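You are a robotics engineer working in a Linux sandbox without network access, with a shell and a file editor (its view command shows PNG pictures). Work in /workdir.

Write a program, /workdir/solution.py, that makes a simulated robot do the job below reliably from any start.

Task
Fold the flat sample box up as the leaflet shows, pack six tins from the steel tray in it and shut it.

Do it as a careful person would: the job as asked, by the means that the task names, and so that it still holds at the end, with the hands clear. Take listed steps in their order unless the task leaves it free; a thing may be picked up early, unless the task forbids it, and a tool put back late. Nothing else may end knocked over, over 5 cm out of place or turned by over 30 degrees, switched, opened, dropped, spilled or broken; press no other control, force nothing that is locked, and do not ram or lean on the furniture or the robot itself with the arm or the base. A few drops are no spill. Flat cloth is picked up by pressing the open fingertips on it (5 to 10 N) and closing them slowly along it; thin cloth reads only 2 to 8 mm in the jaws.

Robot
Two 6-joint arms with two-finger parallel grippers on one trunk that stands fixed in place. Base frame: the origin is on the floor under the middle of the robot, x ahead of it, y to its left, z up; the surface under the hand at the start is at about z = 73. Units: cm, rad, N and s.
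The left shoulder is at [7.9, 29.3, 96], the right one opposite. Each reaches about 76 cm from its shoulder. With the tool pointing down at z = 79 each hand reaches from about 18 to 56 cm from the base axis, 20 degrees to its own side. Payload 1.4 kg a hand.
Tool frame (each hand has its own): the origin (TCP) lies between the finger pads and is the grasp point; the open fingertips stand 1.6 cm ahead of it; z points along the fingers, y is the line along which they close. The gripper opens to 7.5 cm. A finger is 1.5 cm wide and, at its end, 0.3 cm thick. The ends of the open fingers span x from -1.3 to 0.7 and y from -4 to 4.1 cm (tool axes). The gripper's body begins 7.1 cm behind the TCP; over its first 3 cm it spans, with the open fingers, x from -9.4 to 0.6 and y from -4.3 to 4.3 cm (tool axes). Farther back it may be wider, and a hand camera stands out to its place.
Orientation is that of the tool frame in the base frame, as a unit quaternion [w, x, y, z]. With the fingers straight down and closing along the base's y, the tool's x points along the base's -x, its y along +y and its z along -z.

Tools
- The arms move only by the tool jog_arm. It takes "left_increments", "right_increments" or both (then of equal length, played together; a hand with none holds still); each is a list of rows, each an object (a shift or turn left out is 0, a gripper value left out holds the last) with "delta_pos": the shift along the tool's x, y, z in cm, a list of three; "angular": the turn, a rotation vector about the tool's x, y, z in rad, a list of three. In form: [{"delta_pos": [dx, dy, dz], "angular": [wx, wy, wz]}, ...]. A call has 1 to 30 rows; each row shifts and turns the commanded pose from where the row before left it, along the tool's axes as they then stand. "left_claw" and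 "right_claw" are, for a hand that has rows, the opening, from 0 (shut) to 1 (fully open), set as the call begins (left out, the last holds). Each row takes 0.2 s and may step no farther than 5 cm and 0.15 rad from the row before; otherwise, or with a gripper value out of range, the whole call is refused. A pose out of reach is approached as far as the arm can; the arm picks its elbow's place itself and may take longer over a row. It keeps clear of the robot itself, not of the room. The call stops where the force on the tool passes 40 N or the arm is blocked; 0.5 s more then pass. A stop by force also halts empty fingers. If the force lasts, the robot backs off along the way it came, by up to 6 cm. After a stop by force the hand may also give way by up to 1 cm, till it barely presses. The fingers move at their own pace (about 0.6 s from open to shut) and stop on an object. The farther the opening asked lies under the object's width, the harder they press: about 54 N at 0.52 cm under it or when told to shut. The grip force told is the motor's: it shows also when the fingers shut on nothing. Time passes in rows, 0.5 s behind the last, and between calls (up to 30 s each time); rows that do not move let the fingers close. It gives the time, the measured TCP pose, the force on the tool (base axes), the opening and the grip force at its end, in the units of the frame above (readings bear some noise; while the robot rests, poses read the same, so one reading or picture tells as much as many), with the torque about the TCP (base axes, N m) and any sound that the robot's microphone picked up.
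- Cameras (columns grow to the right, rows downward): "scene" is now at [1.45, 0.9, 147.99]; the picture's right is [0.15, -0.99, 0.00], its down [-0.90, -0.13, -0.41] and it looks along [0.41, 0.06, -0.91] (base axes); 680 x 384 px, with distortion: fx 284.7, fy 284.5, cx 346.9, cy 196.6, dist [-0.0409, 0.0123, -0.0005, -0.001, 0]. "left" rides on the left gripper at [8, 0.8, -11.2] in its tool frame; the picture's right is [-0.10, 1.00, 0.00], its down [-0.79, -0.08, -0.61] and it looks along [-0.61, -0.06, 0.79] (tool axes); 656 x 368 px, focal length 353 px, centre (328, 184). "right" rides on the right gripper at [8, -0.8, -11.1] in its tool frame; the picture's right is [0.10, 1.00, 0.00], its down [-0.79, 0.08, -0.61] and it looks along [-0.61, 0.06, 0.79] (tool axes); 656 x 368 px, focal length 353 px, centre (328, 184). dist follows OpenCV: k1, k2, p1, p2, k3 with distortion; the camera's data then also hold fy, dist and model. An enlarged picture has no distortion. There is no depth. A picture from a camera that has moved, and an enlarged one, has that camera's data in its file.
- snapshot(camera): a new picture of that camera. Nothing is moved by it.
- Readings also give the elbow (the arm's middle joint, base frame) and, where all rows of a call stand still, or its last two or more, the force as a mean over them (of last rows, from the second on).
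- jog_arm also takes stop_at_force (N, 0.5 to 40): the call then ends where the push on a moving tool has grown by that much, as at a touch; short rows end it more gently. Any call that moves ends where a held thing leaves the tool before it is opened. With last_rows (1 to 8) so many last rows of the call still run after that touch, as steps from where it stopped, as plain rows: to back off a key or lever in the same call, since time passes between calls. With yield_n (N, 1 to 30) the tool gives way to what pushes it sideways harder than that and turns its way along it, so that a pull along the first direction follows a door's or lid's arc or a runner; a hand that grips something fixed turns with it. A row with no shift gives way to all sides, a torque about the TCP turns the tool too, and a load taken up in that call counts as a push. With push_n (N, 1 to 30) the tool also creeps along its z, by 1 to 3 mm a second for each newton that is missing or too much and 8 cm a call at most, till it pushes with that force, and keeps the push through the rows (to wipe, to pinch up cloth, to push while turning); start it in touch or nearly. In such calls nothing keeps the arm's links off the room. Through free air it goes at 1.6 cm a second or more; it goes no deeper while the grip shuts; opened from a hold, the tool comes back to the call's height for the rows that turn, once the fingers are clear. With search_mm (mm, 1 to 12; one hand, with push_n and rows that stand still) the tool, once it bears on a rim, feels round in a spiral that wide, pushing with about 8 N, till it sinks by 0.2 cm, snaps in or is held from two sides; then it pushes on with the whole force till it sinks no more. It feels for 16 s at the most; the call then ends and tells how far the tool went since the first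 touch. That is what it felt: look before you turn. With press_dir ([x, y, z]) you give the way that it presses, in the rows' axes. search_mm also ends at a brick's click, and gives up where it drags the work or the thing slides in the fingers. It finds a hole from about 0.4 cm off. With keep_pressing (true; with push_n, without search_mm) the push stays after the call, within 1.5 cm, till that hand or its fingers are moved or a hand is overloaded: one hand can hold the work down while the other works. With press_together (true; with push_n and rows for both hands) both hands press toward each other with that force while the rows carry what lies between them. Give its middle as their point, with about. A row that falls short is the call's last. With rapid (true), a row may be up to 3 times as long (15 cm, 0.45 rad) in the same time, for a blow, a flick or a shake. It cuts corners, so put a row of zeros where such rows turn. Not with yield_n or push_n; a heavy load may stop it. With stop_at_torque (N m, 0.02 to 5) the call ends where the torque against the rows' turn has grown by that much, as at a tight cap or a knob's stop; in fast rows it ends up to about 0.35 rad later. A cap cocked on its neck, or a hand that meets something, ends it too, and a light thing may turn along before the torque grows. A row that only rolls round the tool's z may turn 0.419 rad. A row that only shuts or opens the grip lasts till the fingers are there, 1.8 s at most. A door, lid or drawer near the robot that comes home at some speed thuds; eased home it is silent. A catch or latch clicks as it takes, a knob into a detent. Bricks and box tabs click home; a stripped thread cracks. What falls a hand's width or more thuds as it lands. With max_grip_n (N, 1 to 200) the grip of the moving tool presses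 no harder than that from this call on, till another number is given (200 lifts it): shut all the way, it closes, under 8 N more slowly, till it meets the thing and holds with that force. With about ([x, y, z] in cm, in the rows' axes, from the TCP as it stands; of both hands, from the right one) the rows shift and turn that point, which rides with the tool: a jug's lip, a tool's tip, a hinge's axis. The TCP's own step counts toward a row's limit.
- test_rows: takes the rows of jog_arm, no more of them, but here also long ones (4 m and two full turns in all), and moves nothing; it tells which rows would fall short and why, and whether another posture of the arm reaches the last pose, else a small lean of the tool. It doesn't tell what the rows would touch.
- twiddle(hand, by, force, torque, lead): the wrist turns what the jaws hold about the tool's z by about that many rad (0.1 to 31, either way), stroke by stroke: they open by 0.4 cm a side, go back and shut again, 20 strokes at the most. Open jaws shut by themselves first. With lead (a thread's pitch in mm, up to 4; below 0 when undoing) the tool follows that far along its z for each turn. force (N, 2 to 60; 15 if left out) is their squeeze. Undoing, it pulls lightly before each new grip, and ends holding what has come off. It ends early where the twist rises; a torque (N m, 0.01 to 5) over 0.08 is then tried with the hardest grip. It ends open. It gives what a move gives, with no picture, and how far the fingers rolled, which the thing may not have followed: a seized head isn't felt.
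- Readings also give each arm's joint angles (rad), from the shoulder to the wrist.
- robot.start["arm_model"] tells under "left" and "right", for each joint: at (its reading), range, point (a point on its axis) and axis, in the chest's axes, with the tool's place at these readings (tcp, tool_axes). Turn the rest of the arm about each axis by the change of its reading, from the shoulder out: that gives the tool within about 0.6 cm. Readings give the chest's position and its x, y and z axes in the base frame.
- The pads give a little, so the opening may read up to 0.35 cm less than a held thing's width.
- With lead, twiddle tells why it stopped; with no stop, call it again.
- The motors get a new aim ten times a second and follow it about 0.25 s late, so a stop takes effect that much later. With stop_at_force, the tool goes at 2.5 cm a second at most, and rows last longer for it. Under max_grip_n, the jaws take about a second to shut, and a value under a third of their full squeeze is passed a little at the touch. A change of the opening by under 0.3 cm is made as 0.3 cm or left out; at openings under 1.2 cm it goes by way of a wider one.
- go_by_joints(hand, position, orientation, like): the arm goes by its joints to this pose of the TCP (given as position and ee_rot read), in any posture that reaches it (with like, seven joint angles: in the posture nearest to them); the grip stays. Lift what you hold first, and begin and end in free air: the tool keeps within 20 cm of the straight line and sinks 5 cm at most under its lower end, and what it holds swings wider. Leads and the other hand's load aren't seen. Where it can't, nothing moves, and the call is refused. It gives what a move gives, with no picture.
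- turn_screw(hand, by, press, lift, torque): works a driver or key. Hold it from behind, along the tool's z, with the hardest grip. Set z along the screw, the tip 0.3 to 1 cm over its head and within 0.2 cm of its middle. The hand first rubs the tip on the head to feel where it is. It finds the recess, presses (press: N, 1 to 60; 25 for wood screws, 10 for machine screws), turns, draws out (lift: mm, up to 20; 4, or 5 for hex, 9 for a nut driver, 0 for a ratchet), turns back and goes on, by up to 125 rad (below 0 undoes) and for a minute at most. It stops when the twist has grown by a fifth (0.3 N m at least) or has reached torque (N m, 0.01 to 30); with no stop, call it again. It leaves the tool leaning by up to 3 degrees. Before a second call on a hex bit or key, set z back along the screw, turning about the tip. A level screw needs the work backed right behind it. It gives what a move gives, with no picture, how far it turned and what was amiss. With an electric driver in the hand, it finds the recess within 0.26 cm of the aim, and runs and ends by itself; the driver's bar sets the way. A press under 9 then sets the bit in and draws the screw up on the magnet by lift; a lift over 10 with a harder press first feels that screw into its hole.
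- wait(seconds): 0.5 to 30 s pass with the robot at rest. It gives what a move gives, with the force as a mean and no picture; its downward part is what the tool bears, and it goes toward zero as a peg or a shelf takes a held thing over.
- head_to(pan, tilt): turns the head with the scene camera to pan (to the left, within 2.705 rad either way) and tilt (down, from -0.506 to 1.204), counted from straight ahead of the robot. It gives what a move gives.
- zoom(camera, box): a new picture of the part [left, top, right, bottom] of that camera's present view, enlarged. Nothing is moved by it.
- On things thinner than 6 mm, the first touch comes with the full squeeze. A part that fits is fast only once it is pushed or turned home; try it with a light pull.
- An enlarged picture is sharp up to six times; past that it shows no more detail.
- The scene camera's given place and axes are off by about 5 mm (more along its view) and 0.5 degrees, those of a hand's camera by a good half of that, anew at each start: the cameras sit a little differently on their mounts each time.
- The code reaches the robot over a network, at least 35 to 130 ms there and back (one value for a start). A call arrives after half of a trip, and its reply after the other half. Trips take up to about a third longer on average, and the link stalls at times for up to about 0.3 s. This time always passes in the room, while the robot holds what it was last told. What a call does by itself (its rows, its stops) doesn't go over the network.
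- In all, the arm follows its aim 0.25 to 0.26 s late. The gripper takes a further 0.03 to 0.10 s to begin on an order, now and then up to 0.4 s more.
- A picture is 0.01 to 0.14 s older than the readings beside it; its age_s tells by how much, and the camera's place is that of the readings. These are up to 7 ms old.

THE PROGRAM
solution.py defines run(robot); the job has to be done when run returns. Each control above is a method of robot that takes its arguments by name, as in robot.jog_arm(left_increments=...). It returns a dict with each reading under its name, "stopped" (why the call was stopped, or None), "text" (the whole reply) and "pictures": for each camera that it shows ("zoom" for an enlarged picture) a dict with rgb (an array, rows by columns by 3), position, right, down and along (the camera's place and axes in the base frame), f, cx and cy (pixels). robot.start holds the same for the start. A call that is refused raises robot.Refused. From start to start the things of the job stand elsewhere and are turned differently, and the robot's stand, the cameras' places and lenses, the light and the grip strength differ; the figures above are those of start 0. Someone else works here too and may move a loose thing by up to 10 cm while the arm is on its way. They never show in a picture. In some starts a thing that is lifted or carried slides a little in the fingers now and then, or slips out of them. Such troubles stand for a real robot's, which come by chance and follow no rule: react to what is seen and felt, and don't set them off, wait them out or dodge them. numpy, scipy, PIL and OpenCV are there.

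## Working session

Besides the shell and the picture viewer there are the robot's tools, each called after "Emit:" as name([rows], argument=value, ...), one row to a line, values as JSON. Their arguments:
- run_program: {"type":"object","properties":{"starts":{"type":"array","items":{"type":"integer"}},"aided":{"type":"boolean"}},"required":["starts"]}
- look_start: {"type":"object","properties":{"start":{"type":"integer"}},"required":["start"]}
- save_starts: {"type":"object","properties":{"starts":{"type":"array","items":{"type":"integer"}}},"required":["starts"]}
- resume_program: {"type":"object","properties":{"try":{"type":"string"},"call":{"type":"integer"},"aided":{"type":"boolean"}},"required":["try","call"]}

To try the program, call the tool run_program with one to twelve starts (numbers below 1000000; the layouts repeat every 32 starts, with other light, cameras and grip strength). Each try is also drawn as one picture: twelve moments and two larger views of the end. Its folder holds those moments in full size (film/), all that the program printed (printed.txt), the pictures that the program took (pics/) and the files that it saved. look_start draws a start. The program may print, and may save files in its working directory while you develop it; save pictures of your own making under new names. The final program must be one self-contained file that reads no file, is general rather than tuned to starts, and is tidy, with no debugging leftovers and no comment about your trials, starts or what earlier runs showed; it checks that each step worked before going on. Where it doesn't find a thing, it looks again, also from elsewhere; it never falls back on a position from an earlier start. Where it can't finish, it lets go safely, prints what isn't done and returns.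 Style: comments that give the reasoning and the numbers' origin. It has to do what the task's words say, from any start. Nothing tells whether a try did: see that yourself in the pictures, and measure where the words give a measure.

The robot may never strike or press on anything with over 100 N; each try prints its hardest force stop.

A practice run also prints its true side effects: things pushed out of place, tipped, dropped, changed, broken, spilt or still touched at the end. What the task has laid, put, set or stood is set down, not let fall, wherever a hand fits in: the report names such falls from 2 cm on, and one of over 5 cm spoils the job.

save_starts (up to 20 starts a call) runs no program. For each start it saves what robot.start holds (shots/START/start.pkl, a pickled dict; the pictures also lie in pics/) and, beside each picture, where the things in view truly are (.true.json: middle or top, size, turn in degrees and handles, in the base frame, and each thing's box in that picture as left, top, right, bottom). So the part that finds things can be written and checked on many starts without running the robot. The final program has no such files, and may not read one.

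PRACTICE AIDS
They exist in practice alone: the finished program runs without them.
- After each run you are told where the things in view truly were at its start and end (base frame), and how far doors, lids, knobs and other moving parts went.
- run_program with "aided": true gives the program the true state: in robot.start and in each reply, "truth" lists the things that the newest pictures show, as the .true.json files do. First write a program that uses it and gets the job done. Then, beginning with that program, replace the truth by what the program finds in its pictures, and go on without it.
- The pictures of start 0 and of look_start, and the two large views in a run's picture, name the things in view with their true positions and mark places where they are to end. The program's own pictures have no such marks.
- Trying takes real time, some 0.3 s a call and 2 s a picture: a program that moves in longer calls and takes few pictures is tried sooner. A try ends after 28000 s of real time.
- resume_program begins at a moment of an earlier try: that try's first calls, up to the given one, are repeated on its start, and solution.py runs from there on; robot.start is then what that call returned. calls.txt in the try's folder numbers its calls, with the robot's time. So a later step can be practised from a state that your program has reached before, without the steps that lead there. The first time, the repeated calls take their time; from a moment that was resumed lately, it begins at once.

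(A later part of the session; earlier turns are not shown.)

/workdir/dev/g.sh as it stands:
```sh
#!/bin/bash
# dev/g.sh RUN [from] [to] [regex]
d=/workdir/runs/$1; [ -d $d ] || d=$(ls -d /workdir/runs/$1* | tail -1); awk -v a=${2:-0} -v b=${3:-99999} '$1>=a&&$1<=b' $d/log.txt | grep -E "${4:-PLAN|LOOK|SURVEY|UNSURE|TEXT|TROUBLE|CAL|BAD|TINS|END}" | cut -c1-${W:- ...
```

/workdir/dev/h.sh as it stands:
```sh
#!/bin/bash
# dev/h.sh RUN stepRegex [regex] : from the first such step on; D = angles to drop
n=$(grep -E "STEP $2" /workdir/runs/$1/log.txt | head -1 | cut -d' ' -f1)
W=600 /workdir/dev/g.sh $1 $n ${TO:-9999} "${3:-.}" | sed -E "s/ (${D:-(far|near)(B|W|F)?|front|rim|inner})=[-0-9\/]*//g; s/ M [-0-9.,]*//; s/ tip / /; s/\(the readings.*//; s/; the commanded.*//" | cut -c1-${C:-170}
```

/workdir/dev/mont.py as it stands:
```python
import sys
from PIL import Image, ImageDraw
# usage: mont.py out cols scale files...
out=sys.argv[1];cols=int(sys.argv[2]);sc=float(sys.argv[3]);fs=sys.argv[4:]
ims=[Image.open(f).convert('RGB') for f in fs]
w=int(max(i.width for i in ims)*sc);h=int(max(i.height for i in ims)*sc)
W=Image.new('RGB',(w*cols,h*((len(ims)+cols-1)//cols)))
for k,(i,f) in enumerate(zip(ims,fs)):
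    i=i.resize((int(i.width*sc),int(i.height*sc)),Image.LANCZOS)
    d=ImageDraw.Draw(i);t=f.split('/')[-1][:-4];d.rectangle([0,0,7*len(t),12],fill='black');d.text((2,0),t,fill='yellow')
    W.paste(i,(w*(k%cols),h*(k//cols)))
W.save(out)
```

```bash
cd /workdir; W=200 dev/g.sh 069_start58 884 906 . | sed -E 's/ (far|near)(B|W|F)?=[-0-9\/]*//g; s/ (front|rim|inner)=[-0-9\/]*//g; s/ M [-0-9.,]*//' | cut -c1-130; for r in runs/068_* runs/069_*; do echo -n "$(basename $r): "; awk '/STEP shutting/{f=1} f' $r/log.txt | grep -E "check l|SURVEY|PLAN" | sed -E 's/ (far|near)(B|W|F)?=[-0-9\/]*//g; s/ (front|rim|inner)=[-0-9\/]*//g' | awk '/check l/&&/back=[89]/{printf "[%s %s %s] ",$(NF-2),$(NF-1),$NF; g=1;next} /SURVEY/&&g{printf "-> %s %s %s; ",$(NF-2),$(NF-1),$NF;g=0}' | sed -E 's/(back|lid|flap)=//g' | cut -c1-200; echo; done
```

```text
884 r tip 0.2,-3.4,12.4 z 0.50,0.60,-0.62 e 0.7,-0.0,0.2 F 3,-5,-1 w 0.0 36
885 r tip 0.1,-1.7,11.2 z 0.51,0.56,-0.65 e 0.8,-0.0,0.5 F 4,-3,-0 w 0.0 36
886 l tip 0.1,13.0,6.9 z -0.03,-0.66,-0.75 e 0.0,0.0,-0.5 F 6,-4,-2 w 0.0 39
887 r tip -0.2,-0.4,9.7 z 0.50,0.51,-0.70 e 0.7,0.3,0.7 F 1,-2,4 w 0.0 35
888 l tip 0.5,12.2,7.9 z 0.26,-0.29,-0.92 e 0.1,-0.2,-0.2 F 3,-3,-0 w 0.0 39
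889 check l 45/52 w1/95 s38 box 42.4,-23.5,1.8 41.6,-22.7,3.0 back=89/90 lid=58/57 flap=47/46
890 l tip 0.6,9.5,8.1 z 0.26,-0.29,-0.92 e 0.2,-0.3,0.0 F -3,4,1 w 0.0 38
891 l tip 0.4,8.5,7.9 z 0.26,-0.29,-0.92 e 0.2,-0.0,-0.0 F -6,7,1 w 0.0 39
892 l tip 0.4,8.0,7.1 z 0.26,-0.26,-0.93 e 0.1,0.4,0.0 F 1,-0,2 w 0.0 38
893 l tip 0.4,7.3,6.3 z 0.26,-0.27,-0.93 e 0.1,0.8,-0.3 F 2,1,2 w 0.0 39
894 l tip 0.4,6.6,5.8 z 0.26,-0.27,-0.93 e 0.1,1.3,-0.8 F 9,-7,-2 w 0.0 38
895 l tip 0.4,6.1,6.4 z 0.26,-0.28,-0.92 e 0.2,1.2,-0.8 F 9,-6,-1 w 0.0 39
896 r tip -0.5,-0.1,9.0 z 0.48,0.50,-0.72 e 0.2,0.5,0.6 F 2,-3,2 w 0.0 35
896 l tip 0.5,5.9,6.4 z 0.27,-0.30,-0.92 e 0.4,1.0,-0.3 F -9,12,2 w 0.0 39
897 r tip 0.1,-0.0,8.5 z 0.50,0.48,-0.72 e 0.2,0.6,0.8 F -5,-3,8 w 0.0 36
897 l tip 0.5,6.6,5.6 z 0.26,-0.26,-0.93 e 0.4,1.4,-0.5 F 9,-6,-1 w 0.0 38
898 r tip 0.1,0.2,7.9 z 0.51,0.45,-0.74 e 0.4,0.6,1.0 F -4,-6,13 w 0.0 35
898 l tip 0.3,6.4,5.7 z 0.26,-0.28,-0.93 e 0.3,1.5,-0.8 F -8,14,-4 w 0.0 39
899 r tip 0.1,0.1,7.7 z 0.50,0.45,-0.74 e 0.5,0.7,1.0 F -6,-3,11 w 0.0 36
900 l tip 0.5,10.3,8.2 z 0.26,-0.28,-0.93 e 0.1,0.1,-0.7 F -1,0,-4 w 0.0 38
901 r tip 0.1,0.2,7.0 z 0.50,0.43,-0.75 e 0.6,0.6,0.7 F -0,0,5 w 0.0 36
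902 r tip 0.1,0.5,5.7 z 0.50,0.43,-0.75 e 0.8,0.6,0.8 F -4,-2,10 w 0.0 35
903 r tip 0.4,0.9,8.9 z 0.51,0.43,-0.74 e 0.4,0.3,0.3 F 0,-1,-4 w 0.0 35
904 r tip 0.1,-4.2,17.6 z 0.50,0.43,-0.75 e 0.2,0.2,0.1 F -1,0,-2 w 0.0 35
905 l tip -9.9,61.8,24.5 z 0.01,0.01,-1.00 e 0.4,-0.1,0.0 F 4,-0,2 w 0.0 39
906 r tip -11.1,-21.7,24.6 z 0.01,0.00,-1.00 e 0.0,0.5,0.1 F -4,3,-2 w 0.0 36
068_start11: [90 59/59 44/45] -> 88/90 93/91 87; 

068_start16: 
068_start17: [90/90 59/58 45/46] -> 88/88 93/93 87; 

068_start18: [93/90 56/58 45/45] -> 88/87 93/92 87; 

068_start21: 
068_start22: [91/91 58/56 43/45] -> 47/50 45/42 53/57; [89 59/66 55/57] -> 88/87 93/92 87/88; 

068_start24: 
068_start25: [88 59/56 44/44] -> 88/87 93/92 87; 

068_start26: 
068_start27: 
068_start29: 
068_start31: [91/91 57/56 47/47] -> 88/87 93/93 87; 

069_start35: [92/90 59/58 47/46] -> 88/88 93/93 87; 

069_start36: [90 58/58 45/47] -> 88/88 93/93 87; 

069_start39: [89/91 59/58 45/46] -> 87/88 93/93 87/86; 

069_start48: [91/90 55/54 46/46] -> 49/50 47/45 45/45; [92/83 56/64 46/45] -> 49/51 49/47 45/45; [88/83 60/65 45/45] -> 49/51 50/49 45/45; [88/83 58/63 45/45] -> 50/51 51/50 -3/-6; [89/83 59/64 -4/-6] -> 49/51 51/

069_start52: [93/91 58/58 48/48] -> 90/88 93/94 87/86; 

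069_start53: [88/90 59/56 44/44] -> 81/86 83/78 47/89; [82/86 82/78 49/89] -> 49/50 46/44 56/60; [91 59/66 58/60] -> 88/87 93/91 87/88; 

069_start56: [88/90 58/55 45/45] -> 48/50 46/44 45/45; [90 59/66 44/45] -> 88/87 93/90 87; 

069_start58: [89/90 58/57 47/46] -> 50/51 47/46 42/41; [88/83 59/64 43/41] -> 50/51 49/48 41/41; [87/83 62/66 42/41] -> 52/50 45/48 -1/-6; [86/83 62/65 -3/-6] -> 52/51 49/50 -4/-6; [84/84 67/68 -4/-6] -> 51/52 52/

069_start59: 
069_start60: [89/91 57/56 43/45] -> 89/87 93/92 87/88; 

069_start61: [89 58/57 45/45] -> 49/50 47/45 43/43; [88/83 58/64 44/43] -> 88/87 93/90 87/89; 

069_start63: [89/91 59/58 46/46] -> 89/88 93/93 87; 
```

```bash
cd /workdir; python3 dev/mont.py /tmp/m.png 3 0.6 runs/070_start48/spy_85{4,9}_l.png runs/070_start48/spy_86{1,3,4,6}_l.png runs/070_start48/spy_859_s.png runs/070_start48/spy_863_s.png runs/070_start48/spy_866_s.png
```

```text
(no output)
```

View /tmp/m.png

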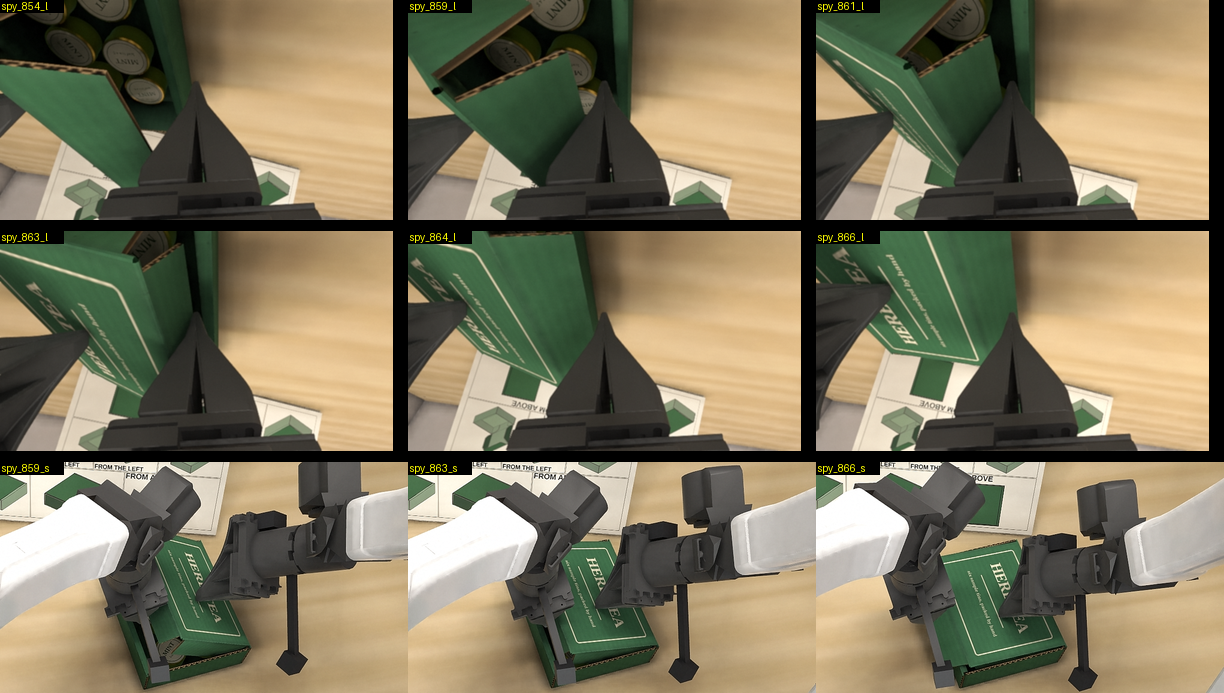

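```bash
cd /workdir; n=$(grep -n "STEP shutting" runs/069_start53/log.txt | sed -n 2p | cut -d: -f2 | cut -d' ' -f1); W=250 dev/g.sh 069_start53 $((n+14)) $((n+62)) . | sed -E 's/ (far|near)(B|F)?=[-0-9\/]*//g; s/ (front|rim|inner)=[-0-9\/]*//g; s/ M [-0-9.,]*//' | grep -v TINS | cut -c1-150 | tail -36
```

```text
814 l tip -2.4,10.1,8.9 z 0.00,-0.29,-0.96 e 0.1,-0.1,0.1 F 7,-8,-1 w 0.0 39
815 r tip -2.4,0.3,7.4 z 0.50,0.44,-0.74 e 0.6,-0.2,0.8 F -2,-4,11 w 0.0 36
816 r tip -1.2,1.7,7.2 z 0.54,0.49,-0.68 e 1.9,0.7,2.2 F -3,-7,20 w 0.0 36
817 r tip -1.6,1.5,6.7 z 0.53,0.48,-0.70 e 3.0,1.6,3.0 F -3,-2,24 w 0.0 36
818 r tip -2.4,0.5,8.8 z 0.51,0.44,-0.74 e 0.0,-0.1,0.1 F 1,-0,-2 w 0.0 36
819 r tip -2.4,-4.7,17.8 z 0.51,0.43,-0.75 e 0.1,-0.3,0.1 F -1,1,-3 w 0.0 36
820 l tip -5.3,60.0,24.8 z 0.00,0.00,-1.00 e -0.0,-0.1,0.4 F 4,1,1 w 0.0 39
821 r tip -11.3,-23.9,24.5 z 0.01,0.01,-1.00 e -0.1,-0.2,0.1 F -4,4,-3 w 0.0 36
823 SURVEY  49/68 w5/183 s31 r25 box 42.0,-19.6,5.2 41.2,-19.3,5.0 back=81/86 lid=83/78 flap=47/89 farW=96/96 nearW=91/92
823 STEP shutting the lid t=1166 real=1890
823 PLAN right m0.9 z -0.0,0.7,-0.7 | at 0,8,7 z 0.2,-0.1,-1.0 | left m0.6 z 0.0,-0.3,-1.0
824 l tip 0.8,7.7,8.7 z 0.21,-0.15,-0.97 e 0.2,0.1,0.3 F -5,8,1 w 0.0 39
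825 check l 19/27 w12/89 s6 box 42.6,-20.8,5.1 41.2,-19.3,5.0 back=82/86 lid=82/78 flap=49/89 farW=96/96 nearW=91/92
826 l tip 0.8,7.7,6.3 z 0.21,-0.14,-0.97 e 0.2,0.2,0.4 F -4,7,2 w 0.0 40
827 l tip 0.9,7.7,5.7 z 0.21,-0.14,-0.97 e 0.2,0.1,0.6 F 6,-7,5 w 0.0 39
828 l tip 0.8,7.6,5.5 z 0.21,-0.15,-0.97 e 0.1,-0.0,0.9 F 3,-2,9 w 0.0 39
829 l tip 0.6,7.9,5.2 z 0.20,-0.13,-0.97 e 1.3,-2.3,2.2 F 0,4,14 w 0.0 39
830 r tip -2.7,-4.4,12.3 z -0.00,0.71,-0.71 e -0.2,-0.4,0.2 F -2,0,2 w 0.0 36
831 check r BAD 1/2 w37/83 s-18 box 42.6,-20.8,5.1 41.4,-20.9,3.0 back=82/70 lid=82/55 flap=49/60 farW=96/96 nearW=91/92
831 TROUBLE the box is not as it was ['shut_lid', 'close_lid', 'close', 'push', 'approach', 'check']
832 r tip -2.7,-4.7,12.3 z 0.00,0.71,-0.71 e -0.0,-0.3,0.0 F -1,1,0 w 0.0 36
833 r tip -2.7,-7.3,16.4 z 0.00,0.71,-0.70 e 0.0,-0.2,-0.0 F 0,0,-2 w 0.0 36
834 l tip 0.7,7.7,5.7 z 0.21,-0.14,-0.97 e 0.2,-0.2,0.5 F -0,1,1 w 0.0 39
835 l tip -0.1,8.3,10.2 z 0.20,-0.13,-0.97 e 0.1,-0.1,0.1 F 1,-0,-2 w 0.0 39
836 l tip -7.6,59.6,25.0 z 0.00,0.01,-1.00 e -0.3,-0.1,0.6 F 0,-0,-0 w 0.0 39
837 r tip -12.8,-24.4,24.3 z 0.01,0.01,-1.00 e 0.0,-0.2,-0.1 F 4,-2,1 w 0.0 36
839 SURVEY  165/186 w0/321 s149 r-99 box 42.2,-21.3,3.5 41.4,-20.9,3.0 back=49/50 lid=46/44 flap=56/60 farW=97/96 nearW=92/92
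839 STEP shutting the lid t=1219 real=2320
839 PLAN right m0.7 z 0.3,0.7,-0.7 | at 0,8,7 z -0.0,-0.7,-0.7 | left m-0.1 z 0.3,-0.2,-1.0
840 l tip 0.1,6.9,9.0 z -0.03,-0.66,-0.75 e 0.1,-0.2,0.5 F -1,1,1 w 0.0 39
841 check l 72/78 w0/349 s67 box 42.1,-21.3,3.7 41.4,-20.9,3.0 back=49 lid=46/44 flap=58 farW=96 nearW=92
842 l tip 0.2,7.1,6.5 z -0.03,-0.66,-0.75 e 0.2,-0.0,0.5 F 0,-2,1 w 0.0 39
843 l tip 0.1,7.1,5.6 z -0.04,-0.66,-0.75 e 0.1,-0.0,0.5 F -0,0,2 w 0.0 40
844 l tip 0.1,6.8,5.3 z -0.04,-0.67,-0.74 e 0.1,-0.3,0.8 F 0,0,5 w 0.0 39
845 l tip 0.2,6.6,5.1 z -0.04,-0.69,-0.73 e 0.2,-0.5,1.3 F -2,3,6 w 0.0 39
846 l tip 0.1,6.4,4.9 z -0.05,-0.70,-0.72 e 0.2,-0.7,1.6 F 1,-0,8 w 0.0 40
```

```bash
cd /workdir; C=190 D="front|rim|inner" dev/h.sh 069_start59 "folding the far front" "STEP|PLAN|LOOK|SURVEY|UNSURE|TEXT|TROUBLE|BAD|check" | head -42
```

```text
278 STEP folding the far front ear in t=387 real=682
278 PLAN right m0.1 z -0.1,0.0,-1.0 | at -3,16,2 z 0.3,-0.7,-0.6
280 check l 92/100 w0/256 s85 box 43.1,-20.5,8.9 41.5,-20.9,7.0 far=82/83 farF=-6/-6 farB=82 near=81/81 nearF=-5/-4 nearB=81/80
290 check r 30/34 w0/296 s26 box 43.0,-20.4,7.5 41.5,-21.0,7.0 far=82/83 farF=-6/-6 farB=82/82 near=80/81 nearF=-5/-4 nearB=81
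292 TROUBLE the jaws have missed the card ['fold_ear', 'turn']
300 SURVEY  291/299 w3/915 s283 r262 box 48.1,-11.5,20.6 46.7,-11.7,20.0 far=78 farF=-6 farB=82 near=80/81 nearF=-4 nearB=81/80
301 STEP folding the far front ear in t=425 real=730
301 PLAN slide right at -10,0,4 z 0.2,0.0,-1.0 | at -11,0,8 z 0.2,0.0,-1.0 to 44.0,-24.0,13.0
303 check r 46/54 w2/274 s38 box 48.4,-11.8,21.1 46.7,-11.7,20.0 far=78 farF=-5 farB=82/82 near=80/81 nearF=-4/-4 nearB=81/80
311 SURVEY  250/254 w3/922 s248 box 44.2,-23.5,13.3 42.8,-23.7,13.0 far=78 farF=-6 farB=82/82 near=78/79 nearF=-4 nearB=81/80
312 PLAN slide right at -10,0,4 z 0.2,0.0,-1.0 | at -11,0,8 z 0.2,0.0,-1.0 to 44.0,-21.0,20.0
314 check r 48/55 w4/280 s40 box 44.6,-23.7,14.2 42.8,-23.7,13.0 far=78 farF=-5 farB=82/82 near=78/79 nearF=-4/-4 nearB=81/80
322 SURVEY  232/241 w4/922 s226 box 44.1,-20.9,18.7 42.7,-21.1,18.0 far=77 farF=-6 farB=82/82 near=78/78 nearF=-4/-4 nearB=81/80
323 PLAN slide right at -10,0,4 z 0.2,0.0,-1.0 | at -11,0,8 z 0.2,0.0,-1.0 to 42.5,-21.0,6.0
325 check r 56/56 w2/277 s54 box 44.5,-21.1,19.7 42.7,-21.1,18.0 far=78 farF=-5 farB=82/82 near=78/78 nearF=-4/-4 nearB=81/80
333 SURVEY  280/292 w2/938 s273 box 42.5,-20.3,5.7 41.1,-20.5,5.0 far=77 farF=-6 farB=83/82 near=77/78 nearF=-4 nearB=80/80
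334 PLAN slide right at -10,0,4 z 0.2,0.0,-1.0 | at -11,0,8 z 0.2,0.0,-1.0 to 42.5,-22.5,6.0
336 check r 50/56 w4/271 s42 box 43.0,-20.7,6.8 41.1,-20.5,5.0 far=78 farF=-6 farB=83/82 near=77/78 nearF=-4/-4 nearB=80/80
344 SURVEY  263/265 w2/937 s263 box 42.5,-22.0,5.8 41.0,-22.2,5.0 far=77 farF=-6 farB=83/82 near=77/77 nearF=-4 nearB=80/80
345 PLAN right m0.1 z -0.1,-0.0,-1.0 | at -3,16,2 z 0.3,-0.7,-0.6
347 check l 92/102 w0/268 s84 box 42.5,-21.9,7.4 41.0,-22.2,5.0 far=77/78 farF=-6/-6 farB=83 near=77/77 nearF=-6/-4 nearB=80/80
359 check r 29/30 w0/278 s27 box 42.6,-21.7,6.9 41.0,-22.2,5.0 far=77/78 farF=-6/-6 farB=83/82 near=77/77 nearF=-6/-4 nearB=80
361 TROUBLE the jaws have missed the card ['fold_ear', 'turn']
369 SURVEY  240/241 w5/940 s236 r212 box 41.3,-17.6,6.4 40.0,-17.8,6.0 far=83 farF=-6 farB=82/82 near=77/77 nearF=-6 nearB=80/80
370 STEP folding the far front ear in t=541 real=900
370 PLAN right m-0.7 z -0.1,0.0,-1.0 | at -1,17,2 z 0.6,-0.5,-0.6
372 check l 122/125 w1/303 s119 box 41.2,-17.6,7.8 40.0,-17.8,6.0 far=83/83 farF=-6/-5 farB=82 near=77/77 nearF=-6/-4 nearB=80
375 TEXT ["left hand out of reach, approached as far as the arm can: row 1 (row 1: the arm would meet the robot's body; short by 0.4 cm and 0.0 rad)"]
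375 TROUBLE a pose was out of reach ['fold_ear', 'hold', 'bear_down', 'move', 'play']
380 SURVEY  239/242 w4/939 s237 box 41.3,-17.6,6.4 40.0,-17.8,6.0 far=83 farF=-6 farB=82/82 near=76/77 nearF=-6 nearB=80/80
381 STEP folding the far front ear in t=559 real=926
381 PLAN right m-2.7 z -0.1,-0.0,-1.0 | at -1,17,2 z 0.6,-0.5,-0.6
383 check l 124/129 w1/300 s119 box 41.2,-17.6,7.9 40.0,-17.8,6.0 far=83/83 farF=-6/-5 farB=83 near=76/77 nearF=-5/-4 nearB=80
387 TEXT ["left hand out of reach, approached as far as the arm can: row 1 (row 1: the arm would meet the robot's body; short by 0.4 cm and 0.0 rad)"]
387 TROUBLE a pose was out of reach ['fold_ear', 'hold', 'bear_down', 'move', 'play']
392 SURVEY  237/242 w3/938 s234 box 41.4,-17.6,6.3 40.0,-17.8,6.0 far=83 farF=-6 farB=82/82 near=76/77 nearF=-5 nearB=80/80
393 STEP folding the far front ear in t=578 real=952
393 PLAN right m-0.4 z -0.1,-0.0,-1.0 | at -1,17,2 z 0.6,-0.5,-0.6
395 check l 120/125 w1/309 s115 box 41.3,-17.6,7.8 40.0,-17.8,6.0 far=83/83 farF=-6/-5 farB=83 near=76/77 nearF=-5/-4 nearB=80
399 TEXT ["left hand out of reach, approached as far as the arm can: row 1 (row 1: the arm would meet the robot's body; short by 0.4 cm and 0.0 rad)"]
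399 TROUBLE a pose was out of reach ['fold_ear', 'hold', 'bear_down', 'move', 'play']
404 SURVEY  237/242 w4/940 s233 box 41.4,-17.6,6.3 40.1,-17.9,6.0 far=83 farF=-6 farB=82/82 near=76/77 nearF=-5 nearB=81/80
```

```bash
cd /workdir; W=250 dev/g.sh 069_start59 278 299 . | sed -E 's/ (front|rim|inner)=[-0-9\/]*//g; s/ M [-0-9.,]*//' | grep -v TINS | cut -c1-150;  W=250 dev/g.sh 069_start59 345 376 . | sed -E 's/ (front|rim|inner)=[-0-9\/]*//g; s/ M [-0-9.,]*//' | grep -v "TINS\|SURVEY" | cut -c1-120; grep CAL runs/069_start59/log.txt | cut -c1-100;  W=250 dev/g.sh 069_start53 800 814 . | sed -E 's/ (far|near)(B|F)?=[-0-9\/]*//g; s/ (front|rim|inner)=[-0-9\/]*//g; s/ M [-0-9.,]*//' | cut -c1-130
```

```text
278 STEP folding the far front ear in t=387 real=682
278 PLAN right m0.1 z -0.1,0.0,-1.0 | at -3,16,2 z 0.3,-0.7,-0.6
279 l tip -3.0,14.5,3.4 z 0.30,-0.73,-0.62 e -0.1,-0.2,-0.3 F 1,0,4 w 0.0 45
280 check l 92/100 w0/256 s85 box 43.1,-20.5,8.9 41.5,-20.9,7.0 far=82/83 farF=-6/-6 farB=82 near=81/81 nearF=-5/-4 nearB=81/80
281 l tip -3.2,14.6,1.0 z 0.30,-0.73,-0.62 e -0.2,-0.1,-0.2 F -0,1,3 w 0.0 45
282 l tip -3.2,14.7,0.4 z 0.30,-0.73,-0.62 e -0.2,-0.1,-0.0 F 0,2,5 w 0.0 45
283 l tip -3.0,14.6,0.4 z 0.30,-0.73,-0.61 e -0.1,-0.2,0.2 F -1,3,4 w 0.0 45
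284 l tip -2.9,14.3,0.5 z 0.31,-0.74,-0.60 e -0.1,-0.4,0.4 F -1,2,4 w 0.0 44
285 l tip -2.8,14.2,0.4 z 0.31,-0.74,-0.59 e 0.1,-0.4,0.6 F -1,2,5 w 0.0 45
286 l tip -2.7,14.1,0.3 z 0.31,-0.75,-0.58 e 0.2,-0.6,0.8 F -1,3,7 w 0.0 44
287 l tip -3.5,14.9,-0.8 z 0.28,-0.73,-0.62 e 3.0,-5.1,5.8 F -4,7,24 w 0.0 45
288 l tip -3.6,14.7,-0.4 z 0.28,-0.74,-0.62 e 3.0,-5.2,5.8 F -0,0,16 w 0.0 45
289 r tip 11.2,11.8,6.6 z -0.07,0.00,-1.00 e 0.1,-0.1,0.2 F 0,0,2 w 2.54 0
290 check r 30/34 w0/296 s26 box 43.0,-20.4,7.5 41.5,-21.0,7.0 far=82/83 farF=-6/-6 farB=82/82 near=80/81 nearF=-5/-4 nearB=81
291 r tip 10.7,11.9,2.2 z -0.06,0.00,-1.00 e 0.1,0.0,-0.1 F -9,-1,-0 w 2.54 0
292 r tip 10.5,11.9,2.2 z -0.07,0.00,-1.00 e 0.1,0.1,-0.2 F 2,0,-0 w 0.0 21
292 TROUBLE the jaws have missed the card ['fold_ear', 'turn']
293 r tip 10.5,11.9,2.2 z -0.07,-0.00,-1.00 e -0.0,0.0,-0.1 F -3,-2,0 w 0.0 21
294 r tip 10.8,12.0,7.1 z -0.07,-0.00,-1.00 e 0.1,0.1,-0.0 F 9,2,1 w 0.0 21
295 l tip -3.5,14.2,0.3 z 0.31,-0.74,-0.60 e 0.4,-0.3,0.8 F 1,-1,2 w 0.0 45
296 l tip -5.1,17.4,3.5 z 0.30,-0.73,-0.61 e -0.0,0.0,-0.1 F 1,-2,-5 w 0.0 45
297 l tip -5.5,59.6,24.0 z 0.00,-0.01,-1.00 e -0.2,-0.0,-0.4 F 2,-1,-1 w 0.0 45
298 r tip -14.2,-23.7,24.1 z 0.00,0.00,-1.00 e 0.1,0.3,-0.3 F -3,3,-2 w 0.0 22
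345 PLAN right m0.1 z -0.1,-0.0,-1.0 | at -3,16,2 z 0.3,-0.7,-0.6
346 l tip -3.0,14.7,3.7 z 0.32,-0.72,-0.62 e -0.0,0.0,0.0 F 1,0,2 w 0.0 44
347 check l 92/102 w0/268 s84 box 42.5,-21.9,7.4 41.0,-22.2,5.0 far=77/78 farF=-6/-6 farB=83 near=77/77 nearF=-6/-4 near
348 l tip -2.9,14.7,1.2 z 0.32,-0.72,-0.61 e 0.0,-0.1,0.1 F 0,2,0 w 0.0 45
349 l tip -3.0,14.7,0.6 z 0.32,-0.72,-0.62 e -0.1,-0.1,0.1 F 1,0,3 w 0.0 45
350 l tip -3.0,14.6,0.4 z 0.32,-0.72,-0.61 e -0.1,-0.1,0.2 F 0,2,5 w 0.0 44
351 l tip -2.9,14.5,0.4 z 0.32,-0.73,-0.61 e 0.0,-0.2,0.4 F 1,1,4 w 0.0 44
352 l tip -2.7,14.2,0.4 z 0.33,-0.73,-0.59 e 0.1,-0.4,0.6 F -1,2,5 w 0.0 45
353 l tip -2.7,14.1,0.4 z 0.33,-0.74,-0.59 e 0.1,-0.5,0.8 F -1,2,5 w 0.0 44
354 l tip -2.7,14.1,0.3 z 0.34,-0.74,-0.58 e 0.2,-0.6,1.1 F -1,1,5 w 0.0 45
355 l tip -2.6,14.0,0.3 z 0.34,-0.74,-0.57 e 0.3,-0.7,1.2 F -2,3,8 w 0.0 45
356 l tip -3.1,14.6,-0.7 z 0.32,-0.73,-0.61 e 3.4,-5.2,6.3 F -6,8,24 w 0.0 45
357 l tip -3.2,14.6,-0.5 z 0.32,-0.73,-0.60 e 3.4,-5.3,6.2 F -2,2,19 w 0.0 45
358 r tip 11.7,11.8,6.0 z -0.09,-0.01,-1.00 e -0.1,-0.0,-0.2 F 7,1,1 w 2.64 0
359 check r 29/30 w0/278 s27 box 42.6,-21.7,6.9 41.0,-22.2,5.0 far=77/78 farF=-6/-6 farB=83/82 near=77/77 nearF=-6/-4 ne
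360 r tip 10.9,11.9,2.2 z -0.07,0.00,-1.00 e 0.3,0.1,0.0 F -8,-2,1 w 2.64 0
361 r tip 10.4,11.9,2.1 z -0.08,-0.00,-1.00 e 0.0,0.0,-0.3 F 7,1,-1 w 0.0 3
361 TROUBLE the jaws have missed the card ['fold_ear', 'turn']
362 r tip 10.6,12.0,2.2 z -0.07,0.00,-1.00 e 0.1,0.1,0.0 F -2,-1,2 w 0.0 3
363 r tip 10.7,12.0,6.7 z -0.08,-0.00,-1.00 e 0.1,0.1,-0.3 F 9,2,-0 w 0.0 3
364 l tip -2.9,14.0,0.3 z 0.34,-0.74,-0.58 e 0.4,-0.4,0.8 F -2,5,6 w 0.0 45
365 l tip -4.8,17.0,3.3 z 0.32,-0.73,-0.61 e -0.2,-0.2,-0.2 F 1,-3,-5 w 0.0 45
366 l tip -5.3,60.8,24.3 z -0.00,0.00,-1.00 e -0.0,0.0,-0.2 F 1,-0,-1 w 0.0 44
367 r tip -13.3,-22.7,24.0 z 0.00,0.00,-1.00 e 0.1,0.1,-0.4 F -1,1,-2 w 0.0 3
370 STEP folding the far front ear in t=541 real=900
370 PLAN right m-0.7 z -0.1,0.0,-1.0 | at -1,17,2 z 0.6,-0.5,-0.6
371 l tip 0.6,16.6,3.4 z 0.63,-0.47,-0.62 e 0.1,0.0,-0.2 F 1,-0,3 w 0.0 45
372 check l 122/125 w1/303 s119 box 41.2,-17.6,7.8 40.0,-17.8,6.0 far=83/83 farF=-6/-5 farB=82 near=77/77 nearF=-6/-4 ne
373 l tip 0.5,16.7,1.1 z 0.63,-0.47,-0.62 e -0.0,0.1,-0.0 F -0,1,3 w 0.0 44
374 l tip 0.5,16.6,0.5 z 0.64,-0.47,-0.61 e -0.0,-0.0,0.1 F -1,2,4 w 0.0 44
375 TEXT ["left hand out of reach, approached as far as the arm can: row 1 (row 1: the arm would meet the robot's body; 
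375 l tip 0.5,16.6,0.5 z 0.64,-0.47,-0.61 e 0.0,0.0,0.0 F -0,2,4 w 0.0 45
375 TROUBLE a pose was out of reach ['fold_ear', 'hold', 'bear_down', 'move', 'play']
376 l tip 0.6,16.6,0.5 z 0.64,-0.47,-0.61 e 0.1,-0.0,0.0 F -0,2,4 w 0.0 44
12 CAL r 121/126 w1/501 s116 box 52.8,-23.8,-27.7 51.1,-23.6,-28.0 
237 CAL l 115/120 w1/452 s109 box 42.3,-21.1,4.1 40.8,-21.5,3.0 far=82/83 farF=-6/-6 farB=-7 near=78
800 r tip -2.5,-0.3,9.8 z 0.50,0.52,-0.69 e 0.3,-0.2,0.4 F -2,-0,2 w 0.0 36
801 l tip -2.6,12.3,7.2 z -0.01,-0.29,-0.96 e -0.1,0.0,-0.8 F 0,-0,-1 w 0.0 40
802 l tip -2.6,12.3,8.0 z -0.01,-0.29,-0.96 e 0.0,-0.1,0.0 F 0,-1,-3 w 0.0 39
803 check l 18/27 w5/78 s9 box 40.9,-21.3,5.5 40.1,-20.8,5.0 back=88/90 lid=59/56 flap=44/44 farW=96 nearW=91/93
804 l tip -2.4,9.7,8.3 z 0.00,-0.30,-0.95 e 0.1,-0.1,0.4 F -6,8,-0 w 0.0 40
805 l tip -2.6,8.7,7.9 z -0.00,-0.28,-0.96 e 0.0,0.3,0.2 F -7,10,1 w 0.0 39
806 l tip -2.6,8.4,6.9 z -0.01,-0.26,-0.97 e -0.0,1.1,0.1 F -5,12,-1 w 0.0 39
807 l tip -2.5,7.9,6.6 z 0.00,-0.28,-0.96 e -0.0,1.3,-0.4 F 8,-5,-2 w 0.0 40
808 l tip -2.6,7.3,6.7 z 0.00,-0.28,-0.96 e -0.1,1.7,-0.4 F -7,14,-1 w 0.0 40
809 l tip -2.5,5.9,6.3 z -0.00,-0.30,-0.95 e 0.0,1.4,-0.2 F -8,15,-1 w 0.0 40
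810 r tip -2.6,-0.4,9.1 z 0.50,0.50,-0.71 e 0.3,-0.3,0.5 F -2,-3,5 w 0.0 36
810 l tip -2.5,5.9,5.9 z 0.00,-0.30,-0.95 e 0.1,1.2,-0.1 F 8,-5,-1 w 0.0 39
811 r tip -2.5,-0.0,8.4 z 0.50,0.47,-0.73 e 0.4,-0.2,0.6 F -4,-3,8 w 0.0 36
811 l tip -2.6,6.3,5.4 z 0.00,-0.29,-0.96 e 0.0,1.3,-0.6 F 11,-10,-4 w 0.0 40
812 r tip -2.4,0.1,7.7 z 0.50,0.45,-0.74 e 0.5,-0.2,0.5 F -1,-3,5 w 0.0 36
812 l tip -2.7,6.3,6.1 z -0.01,-0.29,-0.96 e -0.1,1.4,-0.3 F -1,5,-2 w 0.0 39
813 r tip -2.4,0.1,7.6 z 0.51,0.45,-0.74 e 0.5,-0.2,0.5 F 2,-2,2 w 0.0 37
814 l tip -2.4,10.1,8.9 z 0.00,-0.29,-0.96 e 0.1,-0.1,0.1 F 7,-8,-1 w 0.0 39
```

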